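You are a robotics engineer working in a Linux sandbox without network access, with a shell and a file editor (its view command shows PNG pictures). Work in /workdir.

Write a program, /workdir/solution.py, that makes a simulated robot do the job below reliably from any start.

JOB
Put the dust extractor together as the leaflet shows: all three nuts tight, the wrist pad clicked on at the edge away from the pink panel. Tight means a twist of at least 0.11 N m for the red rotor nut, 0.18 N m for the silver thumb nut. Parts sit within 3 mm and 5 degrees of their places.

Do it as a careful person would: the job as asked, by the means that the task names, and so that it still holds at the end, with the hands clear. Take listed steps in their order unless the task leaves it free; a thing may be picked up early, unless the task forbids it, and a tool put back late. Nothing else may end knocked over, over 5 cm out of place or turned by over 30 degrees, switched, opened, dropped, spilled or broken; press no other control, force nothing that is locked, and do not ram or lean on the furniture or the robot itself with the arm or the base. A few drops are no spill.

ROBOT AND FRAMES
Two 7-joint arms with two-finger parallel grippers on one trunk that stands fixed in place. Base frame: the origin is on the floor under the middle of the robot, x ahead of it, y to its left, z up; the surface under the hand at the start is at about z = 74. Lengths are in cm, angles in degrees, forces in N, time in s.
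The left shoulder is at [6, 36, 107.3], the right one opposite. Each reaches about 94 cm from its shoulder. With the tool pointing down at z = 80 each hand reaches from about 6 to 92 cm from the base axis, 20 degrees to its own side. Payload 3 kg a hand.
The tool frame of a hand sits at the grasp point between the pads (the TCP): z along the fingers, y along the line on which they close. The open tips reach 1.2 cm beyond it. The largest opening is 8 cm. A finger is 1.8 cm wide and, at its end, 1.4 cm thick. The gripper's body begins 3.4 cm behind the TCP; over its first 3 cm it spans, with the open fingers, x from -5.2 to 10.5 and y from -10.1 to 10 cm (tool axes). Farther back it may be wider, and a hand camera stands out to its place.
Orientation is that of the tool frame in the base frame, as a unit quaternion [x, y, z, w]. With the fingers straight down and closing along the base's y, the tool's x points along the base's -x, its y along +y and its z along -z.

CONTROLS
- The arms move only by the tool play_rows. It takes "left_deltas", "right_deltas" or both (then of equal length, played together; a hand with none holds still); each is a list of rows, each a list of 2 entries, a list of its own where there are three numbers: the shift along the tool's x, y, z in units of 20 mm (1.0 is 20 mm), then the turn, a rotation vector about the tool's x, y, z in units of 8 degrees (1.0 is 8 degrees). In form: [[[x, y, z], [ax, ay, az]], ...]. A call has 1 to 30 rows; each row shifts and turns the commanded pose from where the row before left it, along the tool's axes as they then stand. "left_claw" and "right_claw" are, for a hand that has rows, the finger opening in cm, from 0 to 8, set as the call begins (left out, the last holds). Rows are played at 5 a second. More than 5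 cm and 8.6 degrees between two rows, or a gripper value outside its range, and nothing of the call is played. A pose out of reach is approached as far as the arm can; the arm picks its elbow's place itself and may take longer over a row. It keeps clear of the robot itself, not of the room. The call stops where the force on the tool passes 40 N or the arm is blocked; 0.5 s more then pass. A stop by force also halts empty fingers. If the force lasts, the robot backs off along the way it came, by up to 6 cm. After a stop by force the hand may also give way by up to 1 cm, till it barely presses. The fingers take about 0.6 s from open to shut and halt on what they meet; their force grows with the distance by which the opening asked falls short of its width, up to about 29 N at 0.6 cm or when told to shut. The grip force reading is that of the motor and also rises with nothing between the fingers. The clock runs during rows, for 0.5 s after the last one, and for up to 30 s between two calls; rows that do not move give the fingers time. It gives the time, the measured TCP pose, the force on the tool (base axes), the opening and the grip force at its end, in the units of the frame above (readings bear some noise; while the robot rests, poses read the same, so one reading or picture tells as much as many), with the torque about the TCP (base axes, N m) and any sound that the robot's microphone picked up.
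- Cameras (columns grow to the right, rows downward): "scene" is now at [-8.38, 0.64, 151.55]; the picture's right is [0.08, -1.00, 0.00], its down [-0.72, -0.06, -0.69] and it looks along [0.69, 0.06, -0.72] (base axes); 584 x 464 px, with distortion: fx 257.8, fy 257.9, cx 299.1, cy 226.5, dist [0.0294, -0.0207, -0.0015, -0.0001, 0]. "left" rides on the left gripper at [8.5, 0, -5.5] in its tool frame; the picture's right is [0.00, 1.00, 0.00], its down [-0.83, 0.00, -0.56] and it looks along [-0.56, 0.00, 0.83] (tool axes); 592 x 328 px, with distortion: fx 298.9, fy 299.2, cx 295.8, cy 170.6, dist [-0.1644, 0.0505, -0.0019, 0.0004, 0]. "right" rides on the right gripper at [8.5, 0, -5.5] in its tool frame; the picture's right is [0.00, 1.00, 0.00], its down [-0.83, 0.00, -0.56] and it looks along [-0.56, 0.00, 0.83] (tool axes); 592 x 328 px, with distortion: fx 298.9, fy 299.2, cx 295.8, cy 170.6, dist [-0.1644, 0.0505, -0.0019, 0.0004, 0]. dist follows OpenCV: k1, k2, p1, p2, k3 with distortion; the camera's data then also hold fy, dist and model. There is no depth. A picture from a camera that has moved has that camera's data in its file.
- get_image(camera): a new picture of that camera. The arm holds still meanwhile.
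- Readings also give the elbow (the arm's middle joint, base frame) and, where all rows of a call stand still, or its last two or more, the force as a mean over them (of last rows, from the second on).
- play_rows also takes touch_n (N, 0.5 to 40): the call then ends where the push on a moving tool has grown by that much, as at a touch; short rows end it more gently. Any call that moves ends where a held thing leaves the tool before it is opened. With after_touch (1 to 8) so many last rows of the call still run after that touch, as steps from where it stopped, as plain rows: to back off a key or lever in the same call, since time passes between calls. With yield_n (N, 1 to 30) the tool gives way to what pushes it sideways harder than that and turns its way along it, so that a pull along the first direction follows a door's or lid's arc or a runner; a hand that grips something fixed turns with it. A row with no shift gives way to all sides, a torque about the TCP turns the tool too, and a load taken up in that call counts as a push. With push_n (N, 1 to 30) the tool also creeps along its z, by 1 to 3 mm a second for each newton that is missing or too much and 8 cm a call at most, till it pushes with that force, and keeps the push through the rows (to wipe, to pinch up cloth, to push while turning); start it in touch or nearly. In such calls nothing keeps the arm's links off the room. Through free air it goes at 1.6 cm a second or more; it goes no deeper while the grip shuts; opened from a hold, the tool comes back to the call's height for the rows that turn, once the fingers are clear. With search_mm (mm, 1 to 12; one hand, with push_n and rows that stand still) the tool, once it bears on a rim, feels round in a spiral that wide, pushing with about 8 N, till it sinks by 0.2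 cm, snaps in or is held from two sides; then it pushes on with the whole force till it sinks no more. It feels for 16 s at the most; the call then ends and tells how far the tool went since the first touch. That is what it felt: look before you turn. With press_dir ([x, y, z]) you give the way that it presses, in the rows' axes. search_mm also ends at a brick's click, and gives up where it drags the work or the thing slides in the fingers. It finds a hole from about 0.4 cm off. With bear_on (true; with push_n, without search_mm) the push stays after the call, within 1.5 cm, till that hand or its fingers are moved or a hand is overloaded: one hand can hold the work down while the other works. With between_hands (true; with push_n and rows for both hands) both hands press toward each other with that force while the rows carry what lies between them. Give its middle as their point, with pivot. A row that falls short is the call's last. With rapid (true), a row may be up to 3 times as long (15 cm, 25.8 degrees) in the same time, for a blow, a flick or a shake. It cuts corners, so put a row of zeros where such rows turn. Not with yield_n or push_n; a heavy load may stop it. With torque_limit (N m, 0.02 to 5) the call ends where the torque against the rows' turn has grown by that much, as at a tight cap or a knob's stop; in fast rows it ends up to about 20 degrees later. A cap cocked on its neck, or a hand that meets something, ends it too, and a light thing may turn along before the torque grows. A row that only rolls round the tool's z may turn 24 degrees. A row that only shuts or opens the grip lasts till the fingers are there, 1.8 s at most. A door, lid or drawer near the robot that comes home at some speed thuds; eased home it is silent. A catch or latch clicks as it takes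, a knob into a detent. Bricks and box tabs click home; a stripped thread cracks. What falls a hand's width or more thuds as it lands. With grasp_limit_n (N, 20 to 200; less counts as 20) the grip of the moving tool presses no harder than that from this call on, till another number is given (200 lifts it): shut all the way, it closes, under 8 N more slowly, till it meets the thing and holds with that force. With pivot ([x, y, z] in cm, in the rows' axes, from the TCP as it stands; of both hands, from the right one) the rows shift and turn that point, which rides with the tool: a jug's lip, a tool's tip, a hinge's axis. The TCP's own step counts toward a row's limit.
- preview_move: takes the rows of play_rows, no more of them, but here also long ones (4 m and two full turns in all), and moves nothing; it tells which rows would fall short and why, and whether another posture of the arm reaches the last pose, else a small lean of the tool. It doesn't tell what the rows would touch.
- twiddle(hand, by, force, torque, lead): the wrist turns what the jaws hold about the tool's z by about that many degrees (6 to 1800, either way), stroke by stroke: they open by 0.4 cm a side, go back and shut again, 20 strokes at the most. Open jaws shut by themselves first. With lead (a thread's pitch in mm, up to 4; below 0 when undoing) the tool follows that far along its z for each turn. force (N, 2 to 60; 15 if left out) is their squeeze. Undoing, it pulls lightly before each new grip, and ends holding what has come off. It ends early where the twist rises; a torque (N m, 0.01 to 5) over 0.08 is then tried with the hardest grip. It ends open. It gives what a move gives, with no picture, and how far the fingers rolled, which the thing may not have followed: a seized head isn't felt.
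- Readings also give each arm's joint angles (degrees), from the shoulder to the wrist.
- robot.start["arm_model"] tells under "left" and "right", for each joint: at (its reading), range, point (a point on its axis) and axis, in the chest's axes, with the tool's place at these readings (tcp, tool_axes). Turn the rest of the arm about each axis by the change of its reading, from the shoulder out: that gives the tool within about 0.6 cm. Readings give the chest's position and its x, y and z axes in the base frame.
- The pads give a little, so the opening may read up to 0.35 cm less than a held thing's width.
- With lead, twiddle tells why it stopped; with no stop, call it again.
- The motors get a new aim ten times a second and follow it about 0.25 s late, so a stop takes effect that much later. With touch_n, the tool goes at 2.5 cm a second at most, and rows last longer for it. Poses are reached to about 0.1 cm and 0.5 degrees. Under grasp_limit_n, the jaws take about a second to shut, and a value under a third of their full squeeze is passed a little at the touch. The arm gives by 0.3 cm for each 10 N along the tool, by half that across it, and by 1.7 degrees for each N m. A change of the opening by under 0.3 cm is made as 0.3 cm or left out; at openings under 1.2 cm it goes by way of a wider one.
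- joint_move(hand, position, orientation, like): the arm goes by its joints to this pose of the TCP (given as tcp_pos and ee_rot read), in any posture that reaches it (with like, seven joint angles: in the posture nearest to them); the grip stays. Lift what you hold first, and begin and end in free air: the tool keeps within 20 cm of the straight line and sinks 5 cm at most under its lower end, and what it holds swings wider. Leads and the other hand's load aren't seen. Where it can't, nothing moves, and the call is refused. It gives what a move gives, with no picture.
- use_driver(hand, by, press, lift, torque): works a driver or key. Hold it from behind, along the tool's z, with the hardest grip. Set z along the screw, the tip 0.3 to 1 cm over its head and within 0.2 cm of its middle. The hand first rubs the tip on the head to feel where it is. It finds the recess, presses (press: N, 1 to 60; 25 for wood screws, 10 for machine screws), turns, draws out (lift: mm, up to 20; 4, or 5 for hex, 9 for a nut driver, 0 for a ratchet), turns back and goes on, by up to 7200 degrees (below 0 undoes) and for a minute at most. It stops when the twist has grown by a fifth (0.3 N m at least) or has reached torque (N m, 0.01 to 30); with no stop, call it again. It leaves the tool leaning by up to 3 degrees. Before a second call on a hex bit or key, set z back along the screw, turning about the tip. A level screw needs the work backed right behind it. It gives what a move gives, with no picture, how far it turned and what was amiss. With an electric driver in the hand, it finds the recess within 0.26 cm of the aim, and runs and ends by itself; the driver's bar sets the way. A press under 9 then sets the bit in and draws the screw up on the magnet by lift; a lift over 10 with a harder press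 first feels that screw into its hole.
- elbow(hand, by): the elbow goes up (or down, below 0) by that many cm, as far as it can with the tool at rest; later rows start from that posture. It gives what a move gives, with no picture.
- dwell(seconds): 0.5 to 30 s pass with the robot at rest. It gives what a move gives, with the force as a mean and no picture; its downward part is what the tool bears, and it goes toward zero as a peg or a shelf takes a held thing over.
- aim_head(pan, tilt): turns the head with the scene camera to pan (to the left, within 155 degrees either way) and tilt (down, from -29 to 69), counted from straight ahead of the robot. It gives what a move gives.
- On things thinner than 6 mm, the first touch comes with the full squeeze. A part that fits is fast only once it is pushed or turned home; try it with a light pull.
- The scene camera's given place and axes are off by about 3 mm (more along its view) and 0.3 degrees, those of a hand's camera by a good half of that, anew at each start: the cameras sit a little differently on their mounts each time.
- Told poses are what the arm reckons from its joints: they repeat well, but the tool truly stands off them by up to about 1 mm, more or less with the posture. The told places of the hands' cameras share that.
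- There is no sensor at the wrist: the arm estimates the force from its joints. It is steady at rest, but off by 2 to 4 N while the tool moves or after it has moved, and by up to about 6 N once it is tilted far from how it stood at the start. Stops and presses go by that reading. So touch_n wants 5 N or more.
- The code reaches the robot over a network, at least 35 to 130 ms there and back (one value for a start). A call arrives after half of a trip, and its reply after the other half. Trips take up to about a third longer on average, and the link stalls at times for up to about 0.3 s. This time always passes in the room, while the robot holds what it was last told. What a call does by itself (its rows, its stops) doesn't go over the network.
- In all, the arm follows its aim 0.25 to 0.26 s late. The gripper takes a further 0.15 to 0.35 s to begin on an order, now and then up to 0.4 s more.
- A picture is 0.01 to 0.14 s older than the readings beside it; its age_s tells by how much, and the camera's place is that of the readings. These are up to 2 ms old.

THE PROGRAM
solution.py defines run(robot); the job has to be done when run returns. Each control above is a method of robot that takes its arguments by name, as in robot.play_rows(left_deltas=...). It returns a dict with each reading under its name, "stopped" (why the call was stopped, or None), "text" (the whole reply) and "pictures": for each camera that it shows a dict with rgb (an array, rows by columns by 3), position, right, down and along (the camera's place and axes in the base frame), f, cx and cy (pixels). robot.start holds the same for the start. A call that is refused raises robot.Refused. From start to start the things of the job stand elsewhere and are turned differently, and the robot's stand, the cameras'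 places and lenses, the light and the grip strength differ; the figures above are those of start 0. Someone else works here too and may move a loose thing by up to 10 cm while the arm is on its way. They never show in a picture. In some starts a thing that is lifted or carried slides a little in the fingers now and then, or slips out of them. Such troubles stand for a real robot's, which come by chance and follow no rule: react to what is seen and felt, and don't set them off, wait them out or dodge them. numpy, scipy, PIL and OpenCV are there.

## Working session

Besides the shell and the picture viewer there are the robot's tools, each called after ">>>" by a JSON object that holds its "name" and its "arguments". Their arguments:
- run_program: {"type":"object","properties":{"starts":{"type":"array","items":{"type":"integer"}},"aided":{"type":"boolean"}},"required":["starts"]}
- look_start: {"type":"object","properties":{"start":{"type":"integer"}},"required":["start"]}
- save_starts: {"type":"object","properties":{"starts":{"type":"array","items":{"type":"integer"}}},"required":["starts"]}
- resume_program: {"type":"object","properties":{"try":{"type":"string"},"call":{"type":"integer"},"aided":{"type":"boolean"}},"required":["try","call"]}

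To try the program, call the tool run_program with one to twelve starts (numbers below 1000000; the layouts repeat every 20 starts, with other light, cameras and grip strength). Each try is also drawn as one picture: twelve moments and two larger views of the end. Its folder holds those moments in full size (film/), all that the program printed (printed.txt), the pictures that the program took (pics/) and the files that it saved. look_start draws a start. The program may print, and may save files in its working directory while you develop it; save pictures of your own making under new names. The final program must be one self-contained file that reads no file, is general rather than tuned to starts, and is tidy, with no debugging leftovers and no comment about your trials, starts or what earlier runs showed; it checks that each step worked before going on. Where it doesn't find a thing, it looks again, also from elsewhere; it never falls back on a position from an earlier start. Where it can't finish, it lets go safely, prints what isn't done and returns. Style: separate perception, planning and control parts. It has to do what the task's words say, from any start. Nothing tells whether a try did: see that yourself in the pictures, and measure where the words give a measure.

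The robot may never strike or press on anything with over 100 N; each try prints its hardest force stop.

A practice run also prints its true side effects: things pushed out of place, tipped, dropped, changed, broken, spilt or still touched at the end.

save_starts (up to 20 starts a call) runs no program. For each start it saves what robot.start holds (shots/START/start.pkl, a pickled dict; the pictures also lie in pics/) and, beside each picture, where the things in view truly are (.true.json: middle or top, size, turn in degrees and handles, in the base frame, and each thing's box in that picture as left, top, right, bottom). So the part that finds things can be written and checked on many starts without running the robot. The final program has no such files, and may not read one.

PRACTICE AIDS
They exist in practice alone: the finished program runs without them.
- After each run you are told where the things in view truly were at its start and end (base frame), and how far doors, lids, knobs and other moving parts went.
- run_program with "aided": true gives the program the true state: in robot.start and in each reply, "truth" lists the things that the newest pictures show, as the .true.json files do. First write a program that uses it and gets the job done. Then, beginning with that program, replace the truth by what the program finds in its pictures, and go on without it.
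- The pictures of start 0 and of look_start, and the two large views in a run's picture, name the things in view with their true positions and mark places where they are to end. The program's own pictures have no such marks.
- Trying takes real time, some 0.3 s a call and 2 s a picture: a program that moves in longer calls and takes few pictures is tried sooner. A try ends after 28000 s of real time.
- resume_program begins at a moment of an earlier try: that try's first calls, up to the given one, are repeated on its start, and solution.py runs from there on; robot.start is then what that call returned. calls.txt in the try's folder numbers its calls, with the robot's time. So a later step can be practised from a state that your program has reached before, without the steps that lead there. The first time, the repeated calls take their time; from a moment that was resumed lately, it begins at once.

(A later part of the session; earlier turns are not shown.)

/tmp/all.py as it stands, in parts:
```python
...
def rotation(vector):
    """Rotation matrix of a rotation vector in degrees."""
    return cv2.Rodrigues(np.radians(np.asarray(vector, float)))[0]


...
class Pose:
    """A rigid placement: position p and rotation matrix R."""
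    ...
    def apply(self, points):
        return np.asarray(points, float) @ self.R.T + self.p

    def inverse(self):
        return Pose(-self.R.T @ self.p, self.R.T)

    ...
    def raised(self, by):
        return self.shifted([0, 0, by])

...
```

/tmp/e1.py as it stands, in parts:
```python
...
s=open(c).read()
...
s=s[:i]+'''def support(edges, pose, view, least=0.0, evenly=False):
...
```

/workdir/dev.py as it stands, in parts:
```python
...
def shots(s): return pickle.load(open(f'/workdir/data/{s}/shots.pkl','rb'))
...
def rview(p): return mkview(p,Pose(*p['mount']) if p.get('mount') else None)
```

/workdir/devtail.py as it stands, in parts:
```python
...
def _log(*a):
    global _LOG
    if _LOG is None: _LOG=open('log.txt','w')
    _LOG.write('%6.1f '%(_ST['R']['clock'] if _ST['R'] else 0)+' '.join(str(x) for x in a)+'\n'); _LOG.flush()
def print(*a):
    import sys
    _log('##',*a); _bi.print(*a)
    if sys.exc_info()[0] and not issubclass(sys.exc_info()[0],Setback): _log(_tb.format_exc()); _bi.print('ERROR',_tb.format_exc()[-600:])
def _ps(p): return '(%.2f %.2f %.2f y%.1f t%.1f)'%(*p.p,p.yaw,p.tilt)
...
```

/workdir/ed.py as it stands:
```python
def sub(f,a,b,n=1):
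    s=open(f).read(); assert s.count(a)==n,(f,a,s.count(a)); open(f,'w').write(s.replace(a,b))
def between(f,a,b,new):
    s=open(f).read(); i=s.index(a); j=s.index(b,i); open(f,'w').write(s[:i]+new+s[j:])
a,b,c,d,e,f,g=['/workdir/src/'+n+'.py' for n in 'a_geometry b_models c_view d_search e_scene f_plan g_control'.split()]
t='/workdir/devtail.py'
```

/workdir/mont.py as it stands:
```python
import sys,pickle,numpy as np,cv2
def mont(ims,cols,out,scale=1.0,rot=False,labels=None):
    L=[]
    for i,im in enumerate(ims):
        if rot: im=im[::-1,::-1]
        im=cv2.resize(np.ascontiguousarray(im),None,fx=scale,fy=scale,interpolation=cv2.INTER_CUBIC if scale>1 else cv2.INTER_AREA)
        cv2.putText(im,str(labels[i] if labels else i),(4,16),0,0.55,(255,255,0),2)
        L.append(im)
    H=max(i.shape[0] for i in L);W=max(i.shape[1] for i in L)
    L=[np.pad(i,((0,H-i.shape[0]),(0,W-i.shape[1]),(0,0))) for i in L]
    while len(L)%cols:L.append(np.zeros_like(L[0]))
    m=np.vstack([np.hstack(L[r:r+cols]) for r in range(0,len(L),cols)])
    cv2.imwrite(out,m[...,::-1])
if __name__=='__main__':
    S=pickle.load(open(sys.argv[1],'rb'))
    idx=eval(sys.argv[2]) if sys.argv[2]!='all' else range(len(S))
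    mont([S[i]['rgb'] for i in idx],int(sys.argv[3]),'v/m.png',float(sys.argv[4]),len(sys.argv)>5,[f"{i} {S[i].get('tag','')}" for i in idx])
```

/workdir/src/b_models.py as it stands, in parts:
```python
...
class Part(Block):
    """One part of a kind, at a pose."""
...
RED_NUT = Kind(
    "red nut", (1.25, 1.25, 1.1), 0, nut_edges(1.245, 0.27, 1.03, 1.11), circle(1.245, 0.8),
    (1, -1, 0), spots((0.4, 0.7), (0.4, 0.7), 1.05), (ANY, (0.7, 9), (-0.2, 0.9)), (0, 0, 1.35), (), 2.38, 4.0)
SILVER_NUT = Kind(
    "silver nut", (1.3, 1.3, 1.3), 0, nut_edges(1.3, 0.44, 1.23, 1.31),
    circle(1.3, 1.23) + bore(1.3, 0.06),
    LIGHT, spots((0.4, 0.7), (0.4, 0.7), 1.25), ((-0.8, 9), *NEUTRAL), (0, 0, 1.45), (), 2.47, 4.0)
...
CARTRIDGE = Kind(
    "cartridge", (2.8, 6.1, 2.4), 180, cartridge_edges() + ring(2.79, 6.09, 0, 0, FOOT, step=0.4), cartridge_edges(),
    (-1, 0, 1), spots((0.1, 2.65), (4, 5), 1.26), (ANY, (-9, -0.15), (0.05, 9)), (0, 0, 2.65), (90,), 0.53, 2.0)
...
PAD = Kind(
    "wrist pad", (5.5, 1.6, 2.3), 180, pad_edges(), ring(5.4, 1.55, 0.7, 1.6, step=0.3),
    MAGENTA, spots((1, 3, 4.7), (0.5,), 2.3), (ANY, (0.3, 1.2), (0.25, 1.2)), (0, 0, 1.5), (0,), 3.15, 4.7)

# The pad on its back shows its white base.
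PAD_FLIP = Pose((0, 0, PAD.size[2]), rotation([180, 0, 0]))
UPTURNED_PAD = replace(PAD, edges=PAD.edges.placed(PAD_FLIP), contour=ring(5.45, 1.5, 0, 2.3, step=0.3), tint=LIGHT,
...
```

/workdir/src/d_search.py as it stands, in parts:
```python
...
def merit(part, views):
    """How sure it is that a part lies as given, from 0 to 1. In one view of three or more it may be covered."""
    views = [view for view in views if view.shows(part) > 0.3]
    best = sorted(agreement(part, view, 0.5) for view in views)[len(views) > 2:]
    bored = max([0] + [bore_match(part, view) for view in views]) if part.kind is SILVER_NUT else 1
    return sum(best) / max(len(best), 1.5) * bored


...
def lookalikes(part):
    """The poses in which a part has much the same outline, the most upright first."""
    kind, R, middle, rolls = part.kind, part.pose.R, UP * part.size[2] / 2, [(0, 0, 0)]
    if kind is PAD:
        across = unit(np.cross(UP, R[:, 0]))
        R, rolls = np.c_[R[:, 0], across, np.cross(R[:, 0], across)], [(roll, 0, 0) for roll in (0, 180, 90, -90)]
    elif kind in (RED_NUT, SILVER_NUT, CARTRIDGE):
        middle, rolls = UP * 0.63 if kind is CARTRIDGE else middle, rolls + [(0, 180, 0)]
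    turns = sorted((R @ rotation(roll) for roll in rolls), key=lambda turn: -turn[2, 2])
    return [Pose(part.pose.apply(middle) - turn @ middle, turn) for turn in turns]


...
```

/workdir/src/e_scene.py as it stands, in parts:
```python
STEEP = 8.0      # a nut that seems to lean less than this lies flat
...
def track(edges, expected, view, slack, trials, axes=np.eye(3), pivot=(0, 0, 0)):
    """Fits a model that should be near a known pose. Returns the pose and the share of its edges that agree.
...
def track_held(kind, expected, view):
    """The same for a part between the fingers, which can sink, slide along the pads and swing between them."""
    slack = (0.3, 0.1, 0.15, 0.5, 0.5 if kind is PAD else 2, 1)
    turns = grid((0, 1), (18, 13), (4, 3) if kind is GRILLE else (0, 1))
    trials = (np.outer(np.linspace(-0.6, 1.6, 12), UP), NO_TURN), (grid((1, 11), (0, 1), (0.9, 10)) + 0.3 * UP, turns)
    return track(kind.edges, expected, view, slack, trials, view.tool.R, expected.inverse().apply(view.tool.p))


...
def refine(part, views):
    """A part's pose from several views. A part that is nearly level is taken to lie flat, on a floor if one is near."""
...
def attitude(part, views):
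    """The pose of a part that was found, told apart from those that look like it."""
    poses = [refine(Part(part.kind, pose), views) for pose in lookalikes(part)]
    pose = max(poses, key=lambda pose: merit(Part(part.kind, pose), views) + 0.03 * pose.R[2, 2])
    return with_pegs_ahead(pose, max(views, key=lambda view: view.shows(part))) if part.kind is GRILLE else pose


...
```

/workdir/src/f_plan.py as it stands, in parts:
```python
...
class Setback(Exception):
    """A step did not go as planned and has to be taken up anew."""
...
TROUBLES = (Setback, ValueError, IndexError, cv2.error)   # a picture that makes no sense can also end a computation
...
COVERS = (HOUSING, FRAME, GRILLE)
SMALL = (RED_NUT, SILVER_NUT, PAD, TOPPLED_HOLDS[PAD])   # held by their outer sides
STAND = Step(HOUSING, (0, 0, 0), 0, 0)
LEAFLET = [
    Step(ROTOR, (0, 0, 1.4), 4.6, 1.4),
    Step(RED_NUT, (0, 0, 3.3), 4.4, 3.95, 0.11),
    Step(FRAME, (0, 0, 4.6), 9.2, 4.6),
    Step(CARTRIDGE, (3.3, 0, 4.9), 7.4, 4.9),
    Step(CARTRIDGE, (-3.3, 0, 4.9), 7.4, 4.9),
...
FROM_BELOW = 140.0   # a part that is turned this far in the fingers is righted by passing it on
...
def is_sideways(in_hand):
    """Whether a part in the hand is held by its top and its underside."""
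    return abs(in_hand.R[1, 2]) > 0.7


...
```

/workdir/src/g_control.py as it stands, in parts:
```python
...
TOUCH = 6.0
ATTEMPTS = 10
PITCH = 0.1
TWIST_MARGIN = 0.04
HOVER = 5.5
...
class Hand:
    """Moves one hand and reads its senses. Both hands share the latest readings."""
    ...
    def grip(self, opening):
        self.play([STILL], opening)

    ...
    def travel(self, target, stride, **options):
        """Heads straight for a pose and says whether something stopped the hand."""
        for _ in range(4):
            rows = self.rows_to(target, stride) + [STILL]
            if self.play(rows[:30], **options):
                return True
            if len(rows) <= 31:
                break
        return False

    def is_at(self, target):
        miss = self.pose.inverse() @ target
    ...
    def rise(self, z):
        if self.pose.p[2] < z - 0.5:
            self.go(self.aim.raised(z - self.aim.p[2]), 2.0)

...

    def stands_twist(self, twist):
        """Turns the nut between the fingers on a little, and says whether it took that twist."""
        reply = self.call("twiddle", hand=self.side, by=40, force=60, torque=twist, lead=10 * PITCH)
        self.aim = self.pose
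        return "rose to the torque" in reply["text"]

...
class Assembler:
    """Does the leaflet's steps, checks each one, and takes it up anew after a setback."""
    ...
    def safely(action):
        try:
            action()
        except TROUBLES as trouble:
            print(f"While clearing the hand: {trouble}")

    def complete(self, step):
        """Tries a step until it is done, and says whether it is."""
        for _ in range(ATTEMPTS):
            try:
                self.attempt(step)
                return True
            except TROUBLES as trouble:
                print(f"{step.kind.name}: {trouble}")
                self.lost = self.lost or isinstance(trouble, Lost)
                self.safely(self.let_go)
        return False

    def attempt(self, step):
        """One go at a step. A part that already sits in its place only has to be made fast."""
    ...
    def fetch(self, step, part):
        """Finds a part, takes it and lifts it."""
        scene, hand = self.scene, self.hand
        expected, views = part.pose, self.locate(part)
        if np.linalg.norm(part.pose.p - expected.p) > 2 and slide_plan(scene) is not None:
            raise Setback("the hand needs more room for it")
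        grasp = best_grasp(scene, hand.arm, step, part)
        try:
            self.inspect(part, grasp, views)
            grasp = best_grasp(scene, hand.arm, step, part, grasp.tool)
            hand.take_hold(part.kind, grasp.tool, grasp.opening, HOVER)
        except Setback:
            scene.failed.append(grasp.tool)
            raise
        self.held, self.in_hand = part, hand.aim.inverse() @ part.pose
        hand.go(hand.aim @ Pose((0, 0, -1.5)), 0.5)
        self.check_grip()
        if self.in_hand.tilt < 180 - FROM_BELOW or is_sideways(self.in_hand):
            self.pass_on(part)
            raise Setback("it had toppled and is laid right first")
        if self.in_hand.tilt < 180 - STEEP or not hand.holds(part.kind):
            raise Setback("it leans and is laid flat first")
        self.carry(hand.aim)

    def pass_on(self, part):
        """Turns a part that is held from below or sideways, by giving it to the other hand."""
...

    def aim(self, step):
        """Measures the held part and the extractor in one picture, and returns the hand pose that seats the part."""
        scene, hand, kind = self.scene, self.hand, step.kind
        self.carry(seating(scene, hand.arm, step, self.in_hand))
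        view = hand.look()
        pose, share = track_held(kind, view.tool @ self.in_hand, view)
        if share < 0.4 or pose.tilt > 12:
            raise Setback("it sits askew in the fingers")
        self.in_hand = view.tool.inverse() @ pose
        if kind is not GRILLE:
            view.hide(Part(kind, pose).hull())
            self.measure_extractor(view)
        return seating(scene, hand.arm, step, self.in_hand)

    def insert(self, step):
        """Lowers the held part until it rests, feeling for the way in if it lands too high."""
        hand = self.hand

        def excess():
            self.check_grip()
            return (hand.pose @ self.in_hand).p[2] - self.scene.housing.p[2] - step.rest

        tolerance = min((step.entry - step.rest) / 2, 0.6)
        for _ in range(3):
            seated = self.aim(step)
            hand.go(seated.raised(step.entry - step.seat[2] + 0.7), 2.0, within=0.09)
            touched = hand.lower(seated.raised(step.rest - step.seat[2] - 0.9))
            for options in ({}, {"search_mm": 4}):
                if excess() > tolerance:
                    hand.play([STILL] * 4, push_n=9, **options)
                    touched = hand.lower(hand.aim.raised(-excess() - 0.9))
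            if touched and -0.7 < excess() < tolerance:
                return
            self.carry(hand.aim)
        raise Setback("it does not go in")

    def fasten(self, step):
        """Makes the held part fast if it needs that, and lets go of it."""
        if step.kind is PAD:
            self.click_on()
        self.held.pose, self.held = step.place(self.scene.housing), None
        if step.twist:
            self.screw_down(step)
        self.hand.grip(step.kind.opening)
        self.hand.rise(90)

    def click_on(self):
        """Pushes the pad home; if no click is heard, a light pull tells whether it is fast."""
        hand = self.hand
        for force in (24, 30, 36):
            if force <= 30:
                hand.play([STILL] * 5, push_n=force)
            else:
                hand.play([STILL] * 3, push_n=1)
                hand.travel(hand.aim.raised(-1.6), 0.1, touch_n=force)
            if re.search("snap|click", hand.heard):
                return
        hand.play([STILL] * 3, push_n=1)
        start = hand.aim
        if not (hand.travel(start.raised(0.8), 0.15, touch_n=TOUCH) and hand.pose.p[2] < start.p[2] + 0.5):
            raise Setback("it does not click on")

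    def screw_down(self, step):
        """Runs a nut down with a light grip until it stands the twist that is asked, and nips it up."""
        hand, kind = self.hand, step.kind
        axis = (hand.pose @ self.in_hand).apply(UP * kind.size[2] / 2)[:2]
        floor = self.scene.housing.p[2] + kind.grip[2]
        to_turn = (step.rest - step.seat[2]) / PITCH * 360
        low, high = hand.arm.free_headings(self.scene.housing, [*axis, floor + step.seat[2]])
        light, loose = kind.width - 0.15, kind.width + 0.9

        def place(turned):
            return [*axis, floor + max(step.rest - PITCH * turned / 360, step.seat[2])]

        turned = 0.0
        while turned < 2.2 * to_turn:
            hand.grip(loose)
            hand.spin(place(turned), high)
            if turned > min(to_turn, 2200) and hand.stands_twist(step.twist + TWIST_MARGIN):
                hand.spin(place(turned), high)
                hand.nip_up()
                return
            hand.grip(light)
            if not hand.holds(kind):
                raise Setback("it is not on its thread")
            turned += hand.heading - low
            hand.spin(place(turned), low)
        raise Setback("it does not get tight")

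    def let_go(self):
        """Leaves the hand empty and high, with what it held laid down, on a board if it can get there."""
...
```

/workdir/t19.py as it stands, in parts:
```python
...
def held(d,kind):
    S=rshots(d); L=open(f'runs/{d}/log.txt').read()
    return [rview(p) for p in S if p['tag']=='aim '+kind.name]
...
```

View /workdir/v/705a.png

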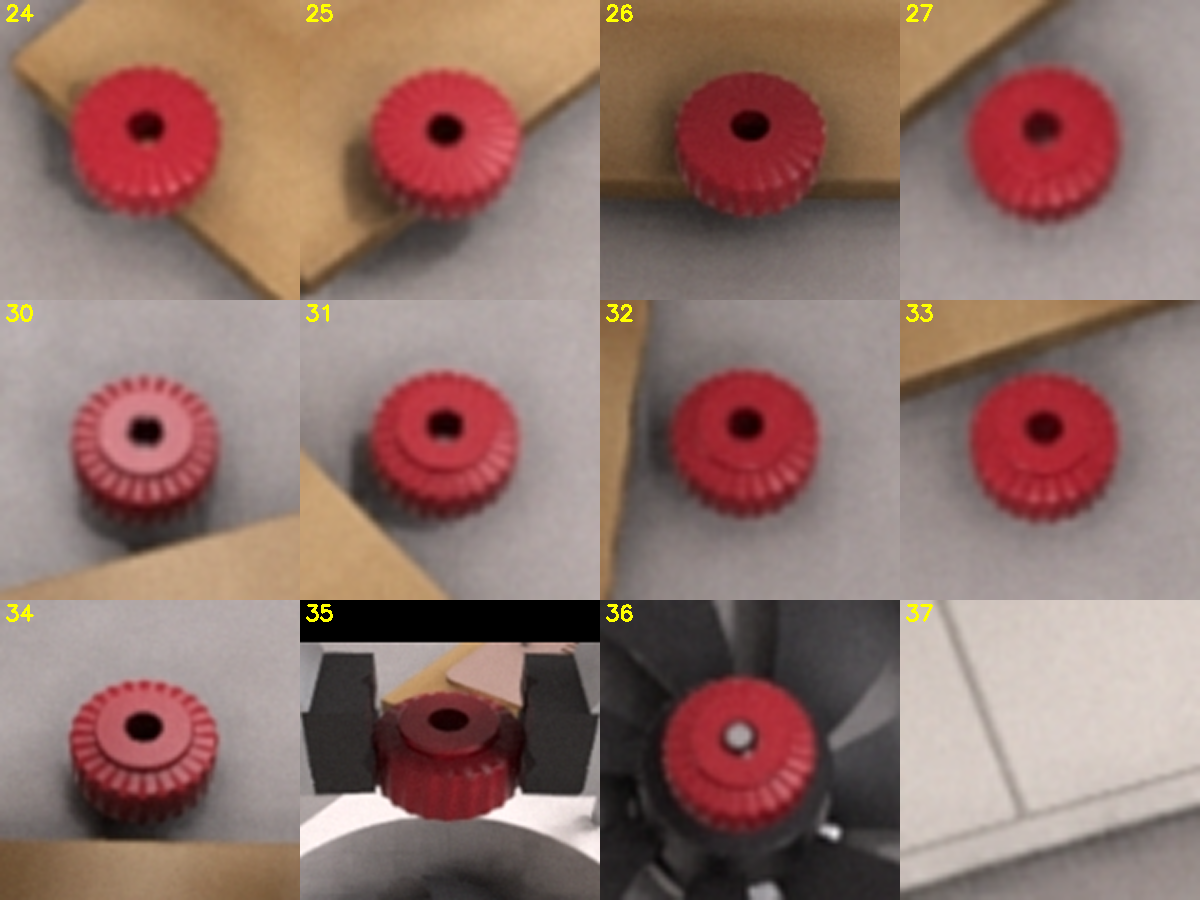

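```bash
cd /workdir && export OMP_NUM_THREADS=1 OPENBLAS_NUM_THREADS=1 && ls runs/*/shots.pkl | awk -F/ '{print substr($2,1,3)}' | uniq -c | tr '\n' ' '; cat > t30.py <<'EOF'
from dev import *
import re,io,os
from PIL import Image
out=[]
dirs=[d for d in sorted(glob.glob('/workdir/runs/0[3-5]*_start*')) if os.path.exists(d+'/shots.pkl') and os.path.exists(d+'/log.txt')][int(sys.argv[1])::2]
for d in dirs:
    L=open(d+'/log.txt').read().split('\n')
    try: S=pickle.load(open(d+'/shots.pkl','rb'))
    except Exception: continue
    last=[]; cur=None
    for l in L:
        m=re.search(r'shot (\d+) (locate|inspect|aim) (red nut|silver nut)',l)
        if m:
            i=int(m[1])
            if m[2]=='locate': last.append(i); name=m[3]
            elif m[2]=='inspect' and cur is not None: cur['near']=S[i]
            elif m[2]=='aim': aimshot=S[i]
        elif re.search(r'shot \d+',l): last=[]
        if re.search(r' find (red|silver) nut',l) and last: views=last; last=[]
        m=re.search(r'located \((\S+) (\S+) (\S+) y(\S+) t(\S+)\) ?(?:T\[.* t(\S+)\])?',l)
        if m:
            cur=None
            if 'views' in dir() and views:
                cur=dict(type='table',d=os.path.basename(d),name=name,p=[float(m[k]) for k in (1,2,3)],tilt=float(m[5]),true=m[6] and float(m[6]),views=[S[i] for i in views],near=None); out.append(cur); views=[]
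        m=re.search(r'track_held (red nut|silver nut) \((\S+) (\S+) (\S+) y(\S+) t(\S+)\) (\S+) .*?(?:T\[.* t(\S+)\])?\s*$',l)
        if m: out.append(dict(type='held',d=os.path.basename(d),name=m[1],p=[float(m[k]) for k in (2,3,4)],tilt=float(m[6]),share=float(m[7]),true=m[8] and float(m[8]),view=aimshot))
pickle.dump(out,open('nuts%s.pkl'%sys.argv[1],'wb')); print(len(out))
EOF
python3 t30.py 0 & python3 t30.py 1; wait
python3 - <<'EOF'
import pickle,collections
O=pickle.load(open('/workdir/nuts0.pkl','rb'))+pickle.load(open('/workdir/nuts1.pkl','rb'))
print(collections.Counter((o['type'],o['name'],None if o['true'] is None else 'up' if o['true']<8 else 'flip' if o['true']>170 else 'lean', o['tilt']>90) for o in O))
EOF
grep -h "inserted at" -B14 runs/04[4-8]_*/log.txt runs/05*/log.txt | grep "track_held\|inserted" | python3 -c "
import sys,re,collections,numpy as np
D=collections.defaultdict(list)
for l in sys.stdin:
    m=re.search(r'track_held (\D+) \(',l)
    if m: k=m[1]
    else: D[k].append(float(re.search(r'at \(\S+ \S+ (\S+)',l)[1]))
for k,v in D.items(): print(k,len(v),np.round(np.sort(v)[[0,1,2,len(v)//2,-2,-1]],2))
"
```

```text
      1 002       1 003       1 004       1 005       1 007       1 008       1 009       1 010       1 011      10 013      10 014       1 016       2 017       1 018       4 020      12 022      12 024       4 028      10 029       7 030       6 031       5 033       2 034       2 035       1 036       4 037       4 038       6 039       5 040       2 041       1 042       1 043      10 044      10 045       7 046      10 048       6 050      10 051 rotor 48 [75.34 75.36 75.36 75.4  75.45 75.46]
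red nut 46 [77.37 77.9  77.93 77.99 78.04 78.04]
frame 49 [78.57 78.58 78.58 78.64 78.72 78.83]
cartridge 92 [78.53 78.58 78.61 78.96 79.46 79.5 ]
grille 47 [81.35 81.37 81.39 81.44 81.49 81.82]
silver nut 91 [82.22 82.25 82.25 82.32 82.46 82.78]
wrist pad 47 [81.89 81.91 81.91 81.95 82.   82.03]Traceback (most recent call last):
  File "/workdir/t30.py", line 24, in <module>
    cur=dict(type='table',d=os.path.basename(d),name=name,p=[float(m[k]) for k in (1,2,3)],tilt=float(m[5]),true=m[6] and float(m[6]),views=[S[i] for i in views],near=None); out.append(cur); views=[]
                                                                                                                                             ~^^^
IndexError: list index out of range
Traceback (most recent call last):
  File "/workdir/t30.py", line 24, in <module>
    cur=dict(type='table',d=os.path.basename(d),name=name,p=[float(m[k]) for k in (1,2,3)],tilt=float(m[5]),true=m[6] and float(m[6]),views=[S[i] for i in views],near=None); out.append(cur); views=[]
                                                                                                                                             ~^^^
IndexError: list index out of range
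Traceback (most recent call last):
  File "<stdin>", line 2, in <module>
FileNotFoundError: [Errno 2] No such file or directory: '/workdir/nuts0.pkl'
```

```bash
cd /workdir && export OMP_NUM_THREADS=1 OPENBLAS_NUM_THREADS=1 && sed -i "s/last=\[\]; cur=None$/last=[]; cur=None; views=[]/; s/elif re.search(r'shot \\\\d+',l): last=\[\]/elif re.search(r'shot \\\\d+',l): last=[]; views=[]/" t30.py && grep -n "views=\[\]" t30.py | cut -c1-90; python3 t30.py 0 & (cd /workdir; python3 t30.py 1); wait
cd /workdir; cat > t31.py <<'EOF'
from dev import *
import io
from PIL import Image
O=pickle.load(open('nuts%s.pkl'%sys.argv[1],'rb'))
def V(p):
    p=dict(p)
    if isinstance(p['rgb'],bytes): p['rgb']=np.array(Image.open(io.BytesIO(p['rgb'])))
    return rview(p)
K={'red nut':RED_NUT,'silver nut':SILVER_NUT}; R=[]
for o in O:
    k=K[o['name']]
    if o['type']=='table':
        if 8<o['tilt']<172: continue
        views=[V(p) for p in o['views']]; part=Part(k,Pose(o['p'],rotation([180*(o['tilt']>90),0,0])))
        m=lambda vs:[merit(Part(k,refine(Part(k,q),vs)),vs) for q in lookalikes(part)]
        a=m(views); b=m(views+[V(o['near'])]) if o['near'] else [np.nan]*2
        R.append((o['type'],o['name'],o['d'],o['true'],o['tilt'],len(views),a[0]-a[1],b[0]-b[1]))
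    else:
        v=V(o['view']); part=Part(k,Pose(o['p']))
        a=[track_held(k,q,v)[1] for q in lookalikes(part)]
        R.append((o['type'],o['name'],o['d'],o['true'],o['tilt'],o['share'],a[0],a[1]))
pickle.dump(R,open('nutr%s.pkl'%sys.argv[1],'wb'))
EOF
time (timeout 500 python3 t31.py 0 & timeout 500 python3 t31.py 1; wait)
cat > t32.py <<'EOF'
import pickle,numpy as np
R=pickle.load(open('nutr0.pkl','rb'))+pickle.load(open('nutr1.pkl','rb'))
for t in ('table','held'):
  for n in ('red nut','silver nut'):
    r=[x for x in R if x[:2]==(t,n)]
    key=(lambda x:x[6]) if t=='table' else (lambda x:x[6]-x[7])
    r.sort(key=key); print(t,n,len(r),'pct',np.round(np.percentile([key(x) for x in r],[10,25,50,90]),2))
    for x in r[:16 if t=='table' else 7]: print('   ',x[2],'true',x[3],'est',x[4],x[5],'%.3f %.3f'%x[6:])
EOF
python3 t32.py
```

```text
10:    last=[]; cur=None; views=[]
18:        elif re.search(r'shot \d+',l): last=[]; views=[]
24:                cur=dict(type='table',d=os.path.basename(d),name=name,p=[float(m[k]) fo
258
278
table red nut 88 pct [0.17 0.18 0.2  0.22]
    034_start100 true 180.0 est 179.6 2 -0.148 -0.151
    048_start618 true 180.0 est 178.7 4 -0.114 -0.136
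    051_start705 true None est 0.0 4 -0.041 -0.083
    039_start203 true 0.0 est 0.0 2 0.128 0.111
    044_start403 true 0.0 est 0.0 2 0.136 0.091
    050_start413 true 0.0 est 0.0 2 0.153 0.112
    031_start101 true 0.0 est 0.0 2 0.163 0.116
    037_start122 true 0.0 est 0.0 2 0.172 0.168
    046_start420 true 0.0 est 0.0 4 0.173 nan
    051_start703 true None est 0.0 2 0.173 0.166
    051_start707 true None est 0.0 2 0.174 0.173
    045_start414 true 0.0 est 0.0 2 0.174 0.162
    048_start617 true 0.0 est 0.0 2 0.176 0.146
    051_start702 true None est 0.0 2 0.177 0.172
    051_start709 true None est 0.0 2 0.178 0.164
    044_start400 true 0.0 est 0.0 2 0.181 0.177
table silver nut 203 pct [0.25 0.26 0.28 0.3 ]
    044_start403 true 180.0 est 178.5 4 -0.266 -0.266
    034_start101 true 180.0 est 179.4 4 -0.193 -0.198
    048_start618 true 180.0 est 179.8 4 -0.188 -0.154
    041_start121 true 180.0 est 179.6 4 -0.136 -0.155
    040_start124 true 180.0 est 178.2 4 -0.123 -0.129
    048_start614 true 180.0 est 178.7 4 -0.119 -0.136
    037_start124 true 0.0 est 0.0 2 0.198 0.226
    048_start616 true 0.0 est 0.0 2 0.211 0.248
    044_start403 true 0.0 est 0.0 3 0.215 0.241
    044_start403 true 0.0 est 0.0 3 0.216 0.238
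    045_start417 true 0.0 est 0.0 2 0.220 0.253
    031_start102 true 0.0 est 0.0 3 0.221 0.251
    030_start121 true 0.0 est 0.0 3 0.223 0.227
    030_start124 true 0.0 est 0.0 4 0.224 0.227
    041_start121 true 0.0 est 0.0 4 0.225 0.238
    051_start707 true None est 0.0 2 0.231 0.260
held red nut 63 pct [0.33 0.34 0.35 0.37]
    051_start705 true None est 0.8 0.45 0.435 0.595
    051_start709 true None est 0.7 0.64 0.620 0.308
    039_start203 true 0.0 est 1.3 0.72 0.721 0.399
    045_start410 true 0.0 est 1.0 0.65 0.672 0.350
    044_start405 true 0.0 est 1.2 0.71 0.705 0.381
    030_start122 true 0.0 est 1.0 0.64 0.649 0.324
    031_start104 true 0.0 est 0.8 0.7 0.705 0.380
held silver nut 126 pct [0.27 0.3  0.33 0.39]
    051_start700 true None est 0.1 0.53 0.490 0.322
    051_start701 true None est 1.3 0.65 0.591 0.379
    044_start401 true 0.0 est 1.6 0.63 0.575 0.359
    039_start203 true 0.0 est 1.1 0.58 0.566 0.341
    051_start709 true None est 1.1 0.57 0.548 0.318
    041_start121 true 0.0 est 1.2 0.66 0.574 0.343
    051_start707 true None est 1.2 0.65 0.576 0.339
real	0m22.355s
user	0m42.989s
sys	0m0.623s
```

```bash
cd /workdir && python3 - <<'EOF'
from ed import *
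sub(b,'''# The pad on its back shows its white base.
''','''NUTS = (RED_NUT, SILVER_NUT)

# The pad on its back shows its white base.
''')
sub(d,'elif kind in (RED_NUT, SILVER_NUT, CARTRIDGE):','elif kind in (*NUTS, CARTRIDGE):')
sub(f,'SMALL = (RED_NUT, SILVER_NUT, PAD,','SMALL = (*NUTS, PAD,')
sub(e,'''    pose = max(poses, key=lambda pose: merit(Part(part.kind, pose), views) + 0.03 * pose.R[2, 2])
''','''    for_upright = 0 if part.kind in NUTS else 0.03   # the collar of an upturned nut shows only faintly
    pose = max(poses, key=lambda pose: merit(Part(part.kind, pose), views) + for_upright * pose.R[2, 2])
''')
sub(e,'''    """The same for a part between the fingers, which can sink, slide along the pads and swing between them."""
''','''    """The same for a part between the fingers, which can sink, slide and swing. A nut is tried either way up."""
''')
sub(e,'''    return track(kind.edges, expected, view, slack, trials, view.tool.R, expected.inverse().apply(view.tool.p))
''','''    guesses = lookalikes(Part(kind, expected)) if kind in NUTS else [expected]
    return max((track(kind.edges, guess, view, slack, trials, view.tool.R, guess.inverse().apply(view.tool.p))
                for guess in guesses), key=lambda entry: entry[1])
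''')
sub(g,'''        if self.in_hand.tilt < 180 - FROM_BELOW or is_sideways(self.in_hand):
            self.pass_on(part)
            raise Setback("it had toppled and is laid right first")
        if self.in_hand.tilt < 180 - STEEP''','''        self.check_way_up()
        if self.in_hand.tilt < 180 - STEEP''')
sub(g,'''    def aim(self, step):
''','''    def check_way_up(self):
        if self.in_hand.tilt < 180 - FROM_BELOW or is_sideways(self.in_hand):
            self.pass_on(self.held)
            raise Setback("it had toppled and is laid right first")

    def aim(self, step):
''')
sub(g,'''        if share < 0.4 or pose.tilt > 12:
            raise Setback("it sits askew in the fingers")
        self.in_hand = view.tool.inverse() @ pose
''','''        if share < 0.4 or 12 < pose.tilt < 168:
            raise Setback("it sits askew in the fingers")
        self.in_hand = view.tool.inverse() @ pose
        self.check_way_up()
''')
sub(g,'''        tolerance = min((step.entry - step.rest) / 2, 0.6)
''','''        tolerance = min((step.entry - step.rest) / 2, 0.6)
        too_deep = -0.35 if step.twist else -0.7   # a nut that slides on past its thread's start has not caught it
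''')
sub(g,'if touched and -0.7 < excess() < tolerance:','if touched and too_deep < excess() < tolerance:')
sub(g,'''        if step.kind is PAD:
            self.click_on()
        self.held.pose, self.held = step.place(self.scene.housing), None
        if step.twist:
            self.screw_down(step)
        self.hand.grip(step.kind.opening)
        self.hand.rise(90)
''','''        hand, part = self.hand, self.held
        if step.kind is PAD:
            self.click_on()
        part.pose, self.held = step.place(self.scene.housing), None
        if step.twist and not self.screw_down(step):
            self.held = None if hand.holds_fast() else part
            raise Setback("it does not get tight")
        hand.grip(step.kind.opening)
        hand.rise(90)
''')
sub(g,'''        start = hand.aim
        if not (hand.travel(start.raised(0.8), 0.15, touch_n=TOUCH) and hand.pose.p[2] < start.p[2] + 0.5):
            raise Setback("it does not click on")
''','''        if not hand.holds_fast():
            raise Setback("it does not click on")
''')
sub(g,'''    def stands_twist(self, twist):
''','''    def holds_fast(self):
        """Whether the part between the fingers stands a light pull."""
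        start = self.aim
        return self.travel(start.raised(0.8), 0.15, touch_n=TOUCH) and self.pose.p[2] < start.p[2] + 0.5

    def stands_twist(self, twist):
''')
sub(g,'''"""Runs a nut down with a light grip until it stands the twist that is asked, and nips it up."""''','''"""Runs a nut down with a light grip, nips it up once it stands its twist, and says whether it got so far."""''')
sub(g,'''                hand.nip_up()
                return
''','''                hand.nip_up()
                return True
''')
sub(g,'''            turned += hand.heading - low
''','''            turned += high - low
''')
sub(g,'''        raise Setback("it does not get tight")

    def let_go''','''        return False

    def let_go''')
sub(g,'ATTEMPTS = 10\n','ATTEMPTS = 10\nPATIENCE = 1500.0   # seconds after which a step is not taken up again\n')
sub(g,'''        for _ in range(ATTEMPTS):
            try:
                self.attempt(step)
                return True
            except TROUBLES as trouble:
                print(f"{step.kind.name}: {trouble}")
                self.lost = self.lost or isinstance(trouble, Lost)
                self.safely(self.let_go)
        return False
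''','''        deadline = self.hand.readings["clock"] + PATIENCE
        for _ in range(ATTEMPTS):
            try:
                self.attempt(step)
                return True
            except TROUBLES as trouble:
                print(f"{step.kind.name}: {trouble}")
                self.lost = self.lost or isinstance(trouble, Lost)
                self.safely(self.let_go)
            if self.hand.readings["clock"] > deadline:
                break
        return False
''')
EOF
grep -n "TOPPLED_HOLDS = \|^NUTS" src/*.py; ./mk; awk 'length>120' src/*.py | wc -l; cat > x8.py <<'EOF'
# dev harness: an upturned red nut is taken for upright on the table, so that the later checks have to catch it
_att=attitude; _cnt=[0]
def attitude(part,views):
    pose=_att(part,views)
    if part.kind is RED_NUT and pose.tilt>170 and not _cnt[0]:
        _cnt[0]+=1; _log('  FOOLED, was',_ps(pose)); return refine(Part(RED_NUT,lookalikes(Part(RED_NUT,pose))[0]),views)
    return pose
del LEAFLET[2:]
_nip=Hand.nip_up
def nip_up(self):
    _nip(self); _log('  PULL on a tight nut:',self.holds_fast())
Hand.nip_up=nip_up
EOF
sed -i 's/^del LEAFLET\[2:\]$/_cmp=Assembler.complete\nAssembler.complete=lambda self,step:step in LEAFLET[:2] and _cmp(self,step)/' x8.py; ./mk x8.py
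```

```text
src/b_models.py:241:NUTS = (RED_NUT, SILVER_NUT)
src/b_models.py:248:TOPPLED_HOLDS = {PAD: replace(PAD, width=2.2), CARTRIDGE: replace(CARTRIDGE, grip=(0, 0, 1.8), width=5.52, opening=7.0)}
0
```

>>> {"name": "run_program", "arguments": {"starts": [705], "aided": true}}

```text
start 705: the program ran to its end; ended at 337 s after 182 calls; force stops 0; side effects: none; picture: runs/052_start705/film.png
truly, at the start (base frame, cm): extractor housing middle [74.4, 2.5, 78.6], turned -93.0 degrees; extractor rotor middle [56.8, 21.0, 75.7], turned -150.0 degrees; filter frame middle [73.4, 29.6, 76.2], turned -91.0 degrees; filter cartridge middle [56.0, -15.4, 76.0], turned -100.0 degrees; filter cartridge middle [56.6, -25.6, 76.0], turned -90.0 degrees; extractor grille middle [73.6, -25.0, 75.6], turned -90.0 degrees; red rotor nut middle [49.3, 37.5, 75.3], turned -143.0 degrees; silver thumb nut middle [58.0, 37.2, 75.4], turned -91.0 degrees; silver thumb nut middle [62.3, 40.3, 75.4], turned -126.0 degrees; wrist pad middle [56.6, -33.8, 75.9], turned 0.0 degrees; filter board middle [65.6, -25.0, 74.4], turned -90.0 degrees; rotor board middle [65.4, 29.7, 74.4], turned -91.0 degrees; door lever middle [23.9, 67.2, 102.1], turned to -0.0 degrees (shut 0.0, open 40.0); black powder jar middle [74.6, -49.0, 76.1], turned -90.0 degrees; yellow powder jar middle [81.1, -49.0, 76.1], turned -90.0 degrees; purple towel middle [100.1, -28.6, 76.1], its own corners [[107.0, -26.6, 74.3], [102.4, -18.3, 74.3], [91.8, -18.9, 76.6], [90.4, -43.6, 75.3]], 32% lying open
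truly, at the end (base frame, cm): extractor housing middle [68.6, 0.9, 78.6], turned -97.0 degrees; extractor rotor middle [68.6, 0.9, 76.3], turned 172.0 degrees; filter frame middle [73.4, 29.6, 76.2], turned -91.0 degrees; filter cartridge middle [56.0, -15.4, 76.0], turned -100.0 degrees; filter cartridge middle [56.6, -25.6, 76.0], turned -90.0 degrees; extractor grille middle [73.6, -25.0, 75.6], turned -90.0 degrees; red rotor nut middle [68.6, 0.9, 77.9], turned 169.0 degrees; silver thumb nut middle [58.0, 37.2, 75.4], turned -91.0 degrees; silver thumb nut middle [62.3, 40.3, 75.4], turned -126.0 degrees; wrist pad middle [56.6, -33.8, 75.9], turned 0.0 degrees; rotor board middle [65.4, 29.7, 74.4], turned -91.0 degrees; filter board middle [65.6, -25.0, 74.4], turned -90.0 degrees; black powder jar middle [74.6, -49.0, 76.1], turned -90.0 degrees; purple powder jar middle [74.6, -55.5, 76.1], turned -90.0 degrees; yellow powder jar middle [81.1, -49.0, 76.1], turned -90.0 degrees; door lever middle [23.9, 67.2, 102.1], turned to -0.0 degrees (shut 0.0, open 40.0)
truly, parts that move: door lever turns from 0 (shut) to 40 (open) degrees: -0 at the start, -0 to -0 on the way, -0 at the end
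Not done: frame, cartridge, cartridge, grille, silver nut, silver nut, wrist pad
```

```bash
cd /workdir; W=230 ./L2 052_start705 "PULL" 6 8 | cut -c1-230; cat >> x8.py <<'EOF'
Hand.nip_up=_nip
def run(robot):
    A=Assembler(robot); _ST['R']=A.hand.readings
    S=A.scene; S.done.append(LEAFLET[0])
    try:
        A.complete(LEAFLET[1])
    except Exception: _log(_tb.format_exc()); raise
    finally: _pk.dump(_SHOTS,open('shots.pkl','wb'))
EOF
./mk x8.py
```

```text
309.6 c172 l 6 p [68.76, 0.97, 78.7] h-39.5 F [0.2, -1.0, -1.0] w 3.29 0.0 j7 -17.0 ey 18.59 
322.2 c173 l 0 twiddle p [68.74, 0.94, 78.63] h-41.2 F [-0.8, 0.5, -1.1] w 3.81 0.1 j7 -18.3 ey 18.79 ['fingers rolled: 1.0', 'strokes: 2', 'stopped: the twist at the wrist rose to the torque asked for']
323.3 c174 l 2 p [68.67, 0.93, 78.71] h-39.9 F [-1.2, 0.0, -1.3] w 3.81 0.1 j7 -17.2 ey 18.8 
324.5 c175 l 1 {'claw': 0} p [68.68, 0.95, 78.71] h-39.9 F [-0.7, 0.8, -1.0] w 2.41 38.9 j7 -17.2 ey 18.81 
327.5 c176 l 12 p [68.67, 0.94, 78.71] h-78.1 F [-0.9, -0.7, -1.0] w 2.37 39.3 j7 -50.8 ey 20.48 
329.0 c177 l 7 {'touch_n': 6.0} p [68.65, 0.95, 78.71] h-78.3 F [-1.8, 0.3, -1.0] w 2.37 38.7 j7 -50.9 ey 20.48 ['stopped in row 4 : the force on the tool changed by as much as was asked']
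329.0 PULL on a tight nut: True
330.0 c178 l 1 {'claw': 4.0} p [68.67, 0.95, 78.73] h-78.3 F [-0.7, -0.3, -0.8] w 4.0 0.1 j7 -50.9 ey 20.48 
332.0 c179 l 7 p [68.67, 0.94, 90.04] h-78.3 F [-0.6, -0.2, -1.2] w 4.0 0.1 j7 -50.4 ey 22.31 
334.0 c180 l 7 {'claw': 6.0} p [68.74, 0.89, 91.99] h-29.1 F [-1.3, -0.3, -0.4] w 5.99 0.1 j7 -4.4 ey 20.98 
334.0 track_level housing (68.68 1.08 74.02 y-96.8 t0.0) 0.82 moved 0.16 T[68.6 0.9 74.0 y-97 t0] 
334.0 judge red nut sup 0.75 col 1.00 [-0.04 0.03 0.18] tilt 0.1
334.0 seated True T[68.6 0.9 77.3 y169 t0] T[68.6 0.9 74.0 y-97 t0]
337.2 c182 l 11 p [51.92, 35.91, 100.06] h-0.0 F [-0.1, -0.7, 0.7] w 5.99 0.0 j7 5.2 ey 38.83 
337.2 ## Not done: frame, cartridge, cartridge, grille, silver nut, silver nut, wrist pad
```

>>> {"name": "resume_program", "arguments": {"try": "051_start705", "call": 85, "aided": true}}

```text
start 705: the program ran to its end; ended at 536 s after 186 calls; force stops 0; side effects: none; picture: runs/053_start705/film.png
truly, at the start (base frame, cm): extractor housing middle [74.4, 2.5, 78.6], turned -93.0 degrees; extractor rotor middle [56.8, 21.0, 75.7], turned -150.0 degrees; filter frame middle [73.4, 29.6, 76.2], turned -91.0 degrees; filter cartridge middle [56.0, -15.4, 76.0], turned -100.0 degrees; filter cartridge middle [56.6, -25.6, 76.0], turned -90.0 degrees; extractor grille middle [73.6, -25.0, 75.6], turned -90.0 degrees; red rotor nut middle [49.3, 37.5, 75.3], turned -143.0 degrees; silver thumb nut middle [58.0, 37.2, 75.4], turned -91.0 degrees; silver thumb nut middle [62.3, 40.3, 75.4], turned -126.0 degrees; wrist pad middle [56.6, -33.8, 75.9], turned 0.0 degrees; filter board middle [65.6, -25.0, 74.4], turned -90.0 degrees; rotor board middle [65.4, 29.7, 74.4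], turned -91.0 degrees; door lever middle [23.9, 67.2, 102.1], turned to -0.0 degrees (shut 0.0, open 40.0); black powder jar middle [74.6, -49.0, 76.1], turned -90.0 degrees; yellow powder jar middle [81.1, -49.0, 76.1], turned -90.0 degrees; purple towel middle [100.1, -28.6, 76.1], its own corners [[107.0, -26.6, 74.3], [102.4, -18.3, 74.3], [91.8, -18.9, 76.6], [90.4, -43.6, 75.3]], 32% lying open
truly, at the end (base frame, cm): extractor housing middle [68.6, 0.8, 78.6], turned -96.0 degrees; extractor rotor middle [68.6, 0.8, 76.3], turned 172.0 degrees; filter frame middle [73.4, 29.6, 76.2], turned -91.0 degrees; filter cartridge middle [56.0, -15.4, 76.0], turned -100.0 degrees; filter cartridge middle [56.6, -25.6, 76.0], turned -90.0 degrees; extractor grille middle [73.6, -25.0, 75.6], turned -90.0 degrees; red rotor nut middle [68.6, 0.8, 77.9], turned -127.0 degrees; silver thumb nut middle [58.0, 37.2, 75.4], turned -91.0 degrees; silver thumb nut middle [62.3, 40.3, 75.4], turned -126.0 degrees; wrist pad middle [56.6, -33.8, 75.9], turned 0.0 degrees; rotor board middle [65.4, 29.7, 74.4], turned -91.0 degrees; dust extractor leaflet middle [97.8, 8.8, 87.3], turned -99.0 degrees; filter board middle [65.6, -25.0, 74.4], turned -90.0 degrees; door lever middle [23.9, 67.2, 102.1], turned to -0.0 degrees (shut 0.0, open 40.0)
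truly, parts that move: door lever turns from 0 (shut) to 40 (open) degrees: -0 at the start, -0 to -0 on the way, -0 at the end
red nut: it had toppled and is laid right first
```

```bash
cd /workdir; grep -v "^ *[0-9.]* *c[0-9]\|shot\|off aim\|loose\|board" runs/053_start705/log.txt | cut -c1-200; ./DB 053; ./mk final; cp solution.py old/final_054.py; tail -5 solution.py
```

```text
 170.3 > complete red nut call 0
 170.3 > survey call 0
 233.6    track_level housing (68.77 0.96 74.04 y-94.7 t0.0) 0.90 moved 0.14 T[68.7 0.8 74.0 y-94 t0] 
 233.6    find frame 0.84(73.46 29.84 74.86 y89.6 t0.3) 0.33(55.98 -18.91 73.82 y88.5 t2.1) 0.32(73.54 39.28 74.85 y89.7 t0.6) 2.9s
 233.6    find grille 0.68(73.65 -24.91 74.88 y-89.9 t0.5) 0.43(58.18 -29.84 74.48 y-0.4 t2.1) 23.2s
 233.6    find cartridge 0.78(56.14 -15.27 74.74 y79.5 t0.9) 0.74(56.70 -25.46 74.76 y89.8 t0.8) 2.6s
 233.6    find cartridge 0.74(56.70 -25.46 74.76 y89.8 t0.8) 2.5s
 233.6    find wrist pad 0.62(56.63 -33.79 75.28 y-0.2 t1.4) 6.5s
 233.6    find silver nut 0.77(58.18 37.55 74.86 y0.2 t6.6) 0.76(62.46 40.62 74.84 y0.1 t5.5) 5.2s
 233.6    find silver nut 0.76(62.46 40.62 74.84 y0.1 t5.5) 5.3s
 233.6    find red nut 0.73(59.55 17.01 73.86 y0.0 t4.1) 1.3s
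 233.6   housing (68.77 0.96 74.04 y-94.7 t0.0) T[68.7 0.8 74.0 y-94 t0]
 233.6 > make_room red nut call 44
 233.6    slide_plan None 1.7s
 268.6    find red nut 0.69(59.63 16.96 73.76 y0.0 t2.2) 
 268.6   FOOLED, was (59.67 16.94 75.03 y170.6 t179.3)
 268.6   located (59.58 16.94 74.00 y0.0 t0.0) T[59.5 16.8 74.0 y177 t180]
 268.6    best_grasp (59.58 16.94 74.00 y0.0 t0.0) T[59.5 16.8 74.0 y177 t180] heading -90 lean 0 open 4.0 drawback 0 crowd 35 strain 70 8.7s
 281.2    best_grasp (59.63 16.97 73.99 y-0.0 t0.0) T[59.5 16.8 74.0 y177 t180] heading -90 lean 0 open 4.0 drawback 0 crowd 38 strain 70 8.8s
 302.4    track_held red nut (68.76 0.99 85.93 y-111.1 t179.2) 0.59 d[ 0.02  0.07 -1.13] T[68.7 0.8 84.8 y-147 t180] 
 331.0 ## red nut: it had toppled and is laid right first
 331.0 > let_go call 69
 331.0    laying [ 63.9 -19.9  76.1] lean 0 part (63.91 -19.93 74.80 y-168.6 t0.0) crowd 129 strain 6 
 344.1 > make_room red nut call 74
 344.1    slide_plan None 1.6s
 350.7    find red nut 0.71(63.88 -19.77 74.75 y-0.0 t1.5) 
 350.7   located (63.89 -19.78 74.80 y0.0 t0.0) T[63.8 -19.9 74.8 y-166 t0]
 350.7    best_grasp (63.89 -19.78 74.80 y0.0 t0.0) T[63.8 -19.9 74.8 y-166 t0] heading 6 lean 0 open 4.0 drawback 0 crowd 41 strain 10 
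 355.0    best_grasp (63.87 -19.78 74.80 y0.0 t0.0) T[63.8 -19.9 74.8 y-166 t0] heading 6 lean 0 open 4.0 drawback 0 crowd 42 strain 10 
 368.1    track_held red nut (68.71 0.93 84.90 y39.1 t1.2) 0.69 d[ 0.07  0.08 -0.08] T[68.7 0.8 84.8 y-126 t2] 
 368.1    track_level housing (68.72 0.96 74.01 y-94.8 t0.1) 0.94 moved 0.06 T[68.7 0.8 74.0 y-94 t0] 
 374.3   inserted at (68.71 0.90 77.91 y39.3 t0.2)
 535.8    track_level housing (68.65 1.02 74.01 y-96.7 t0.1) 0.89 moved 0.09 T[68.6 0.8 74.0 y-96 t0] 
 535.8    judge red nut sup 0.82 col 1.00 [-0.14 -0.08  0.37] tilt 0.1
 535.8   seated True T[68.6 0.8 77.3 y-127 t0] T[68.6 0.8 74.0 y-96 t0]
053_start705 gf 40  | red   -1 !1  z77.3 T
        hand.go(tool.raised(2.0), 2.0)


def run(robot):
    Assembler(robot).run()
```

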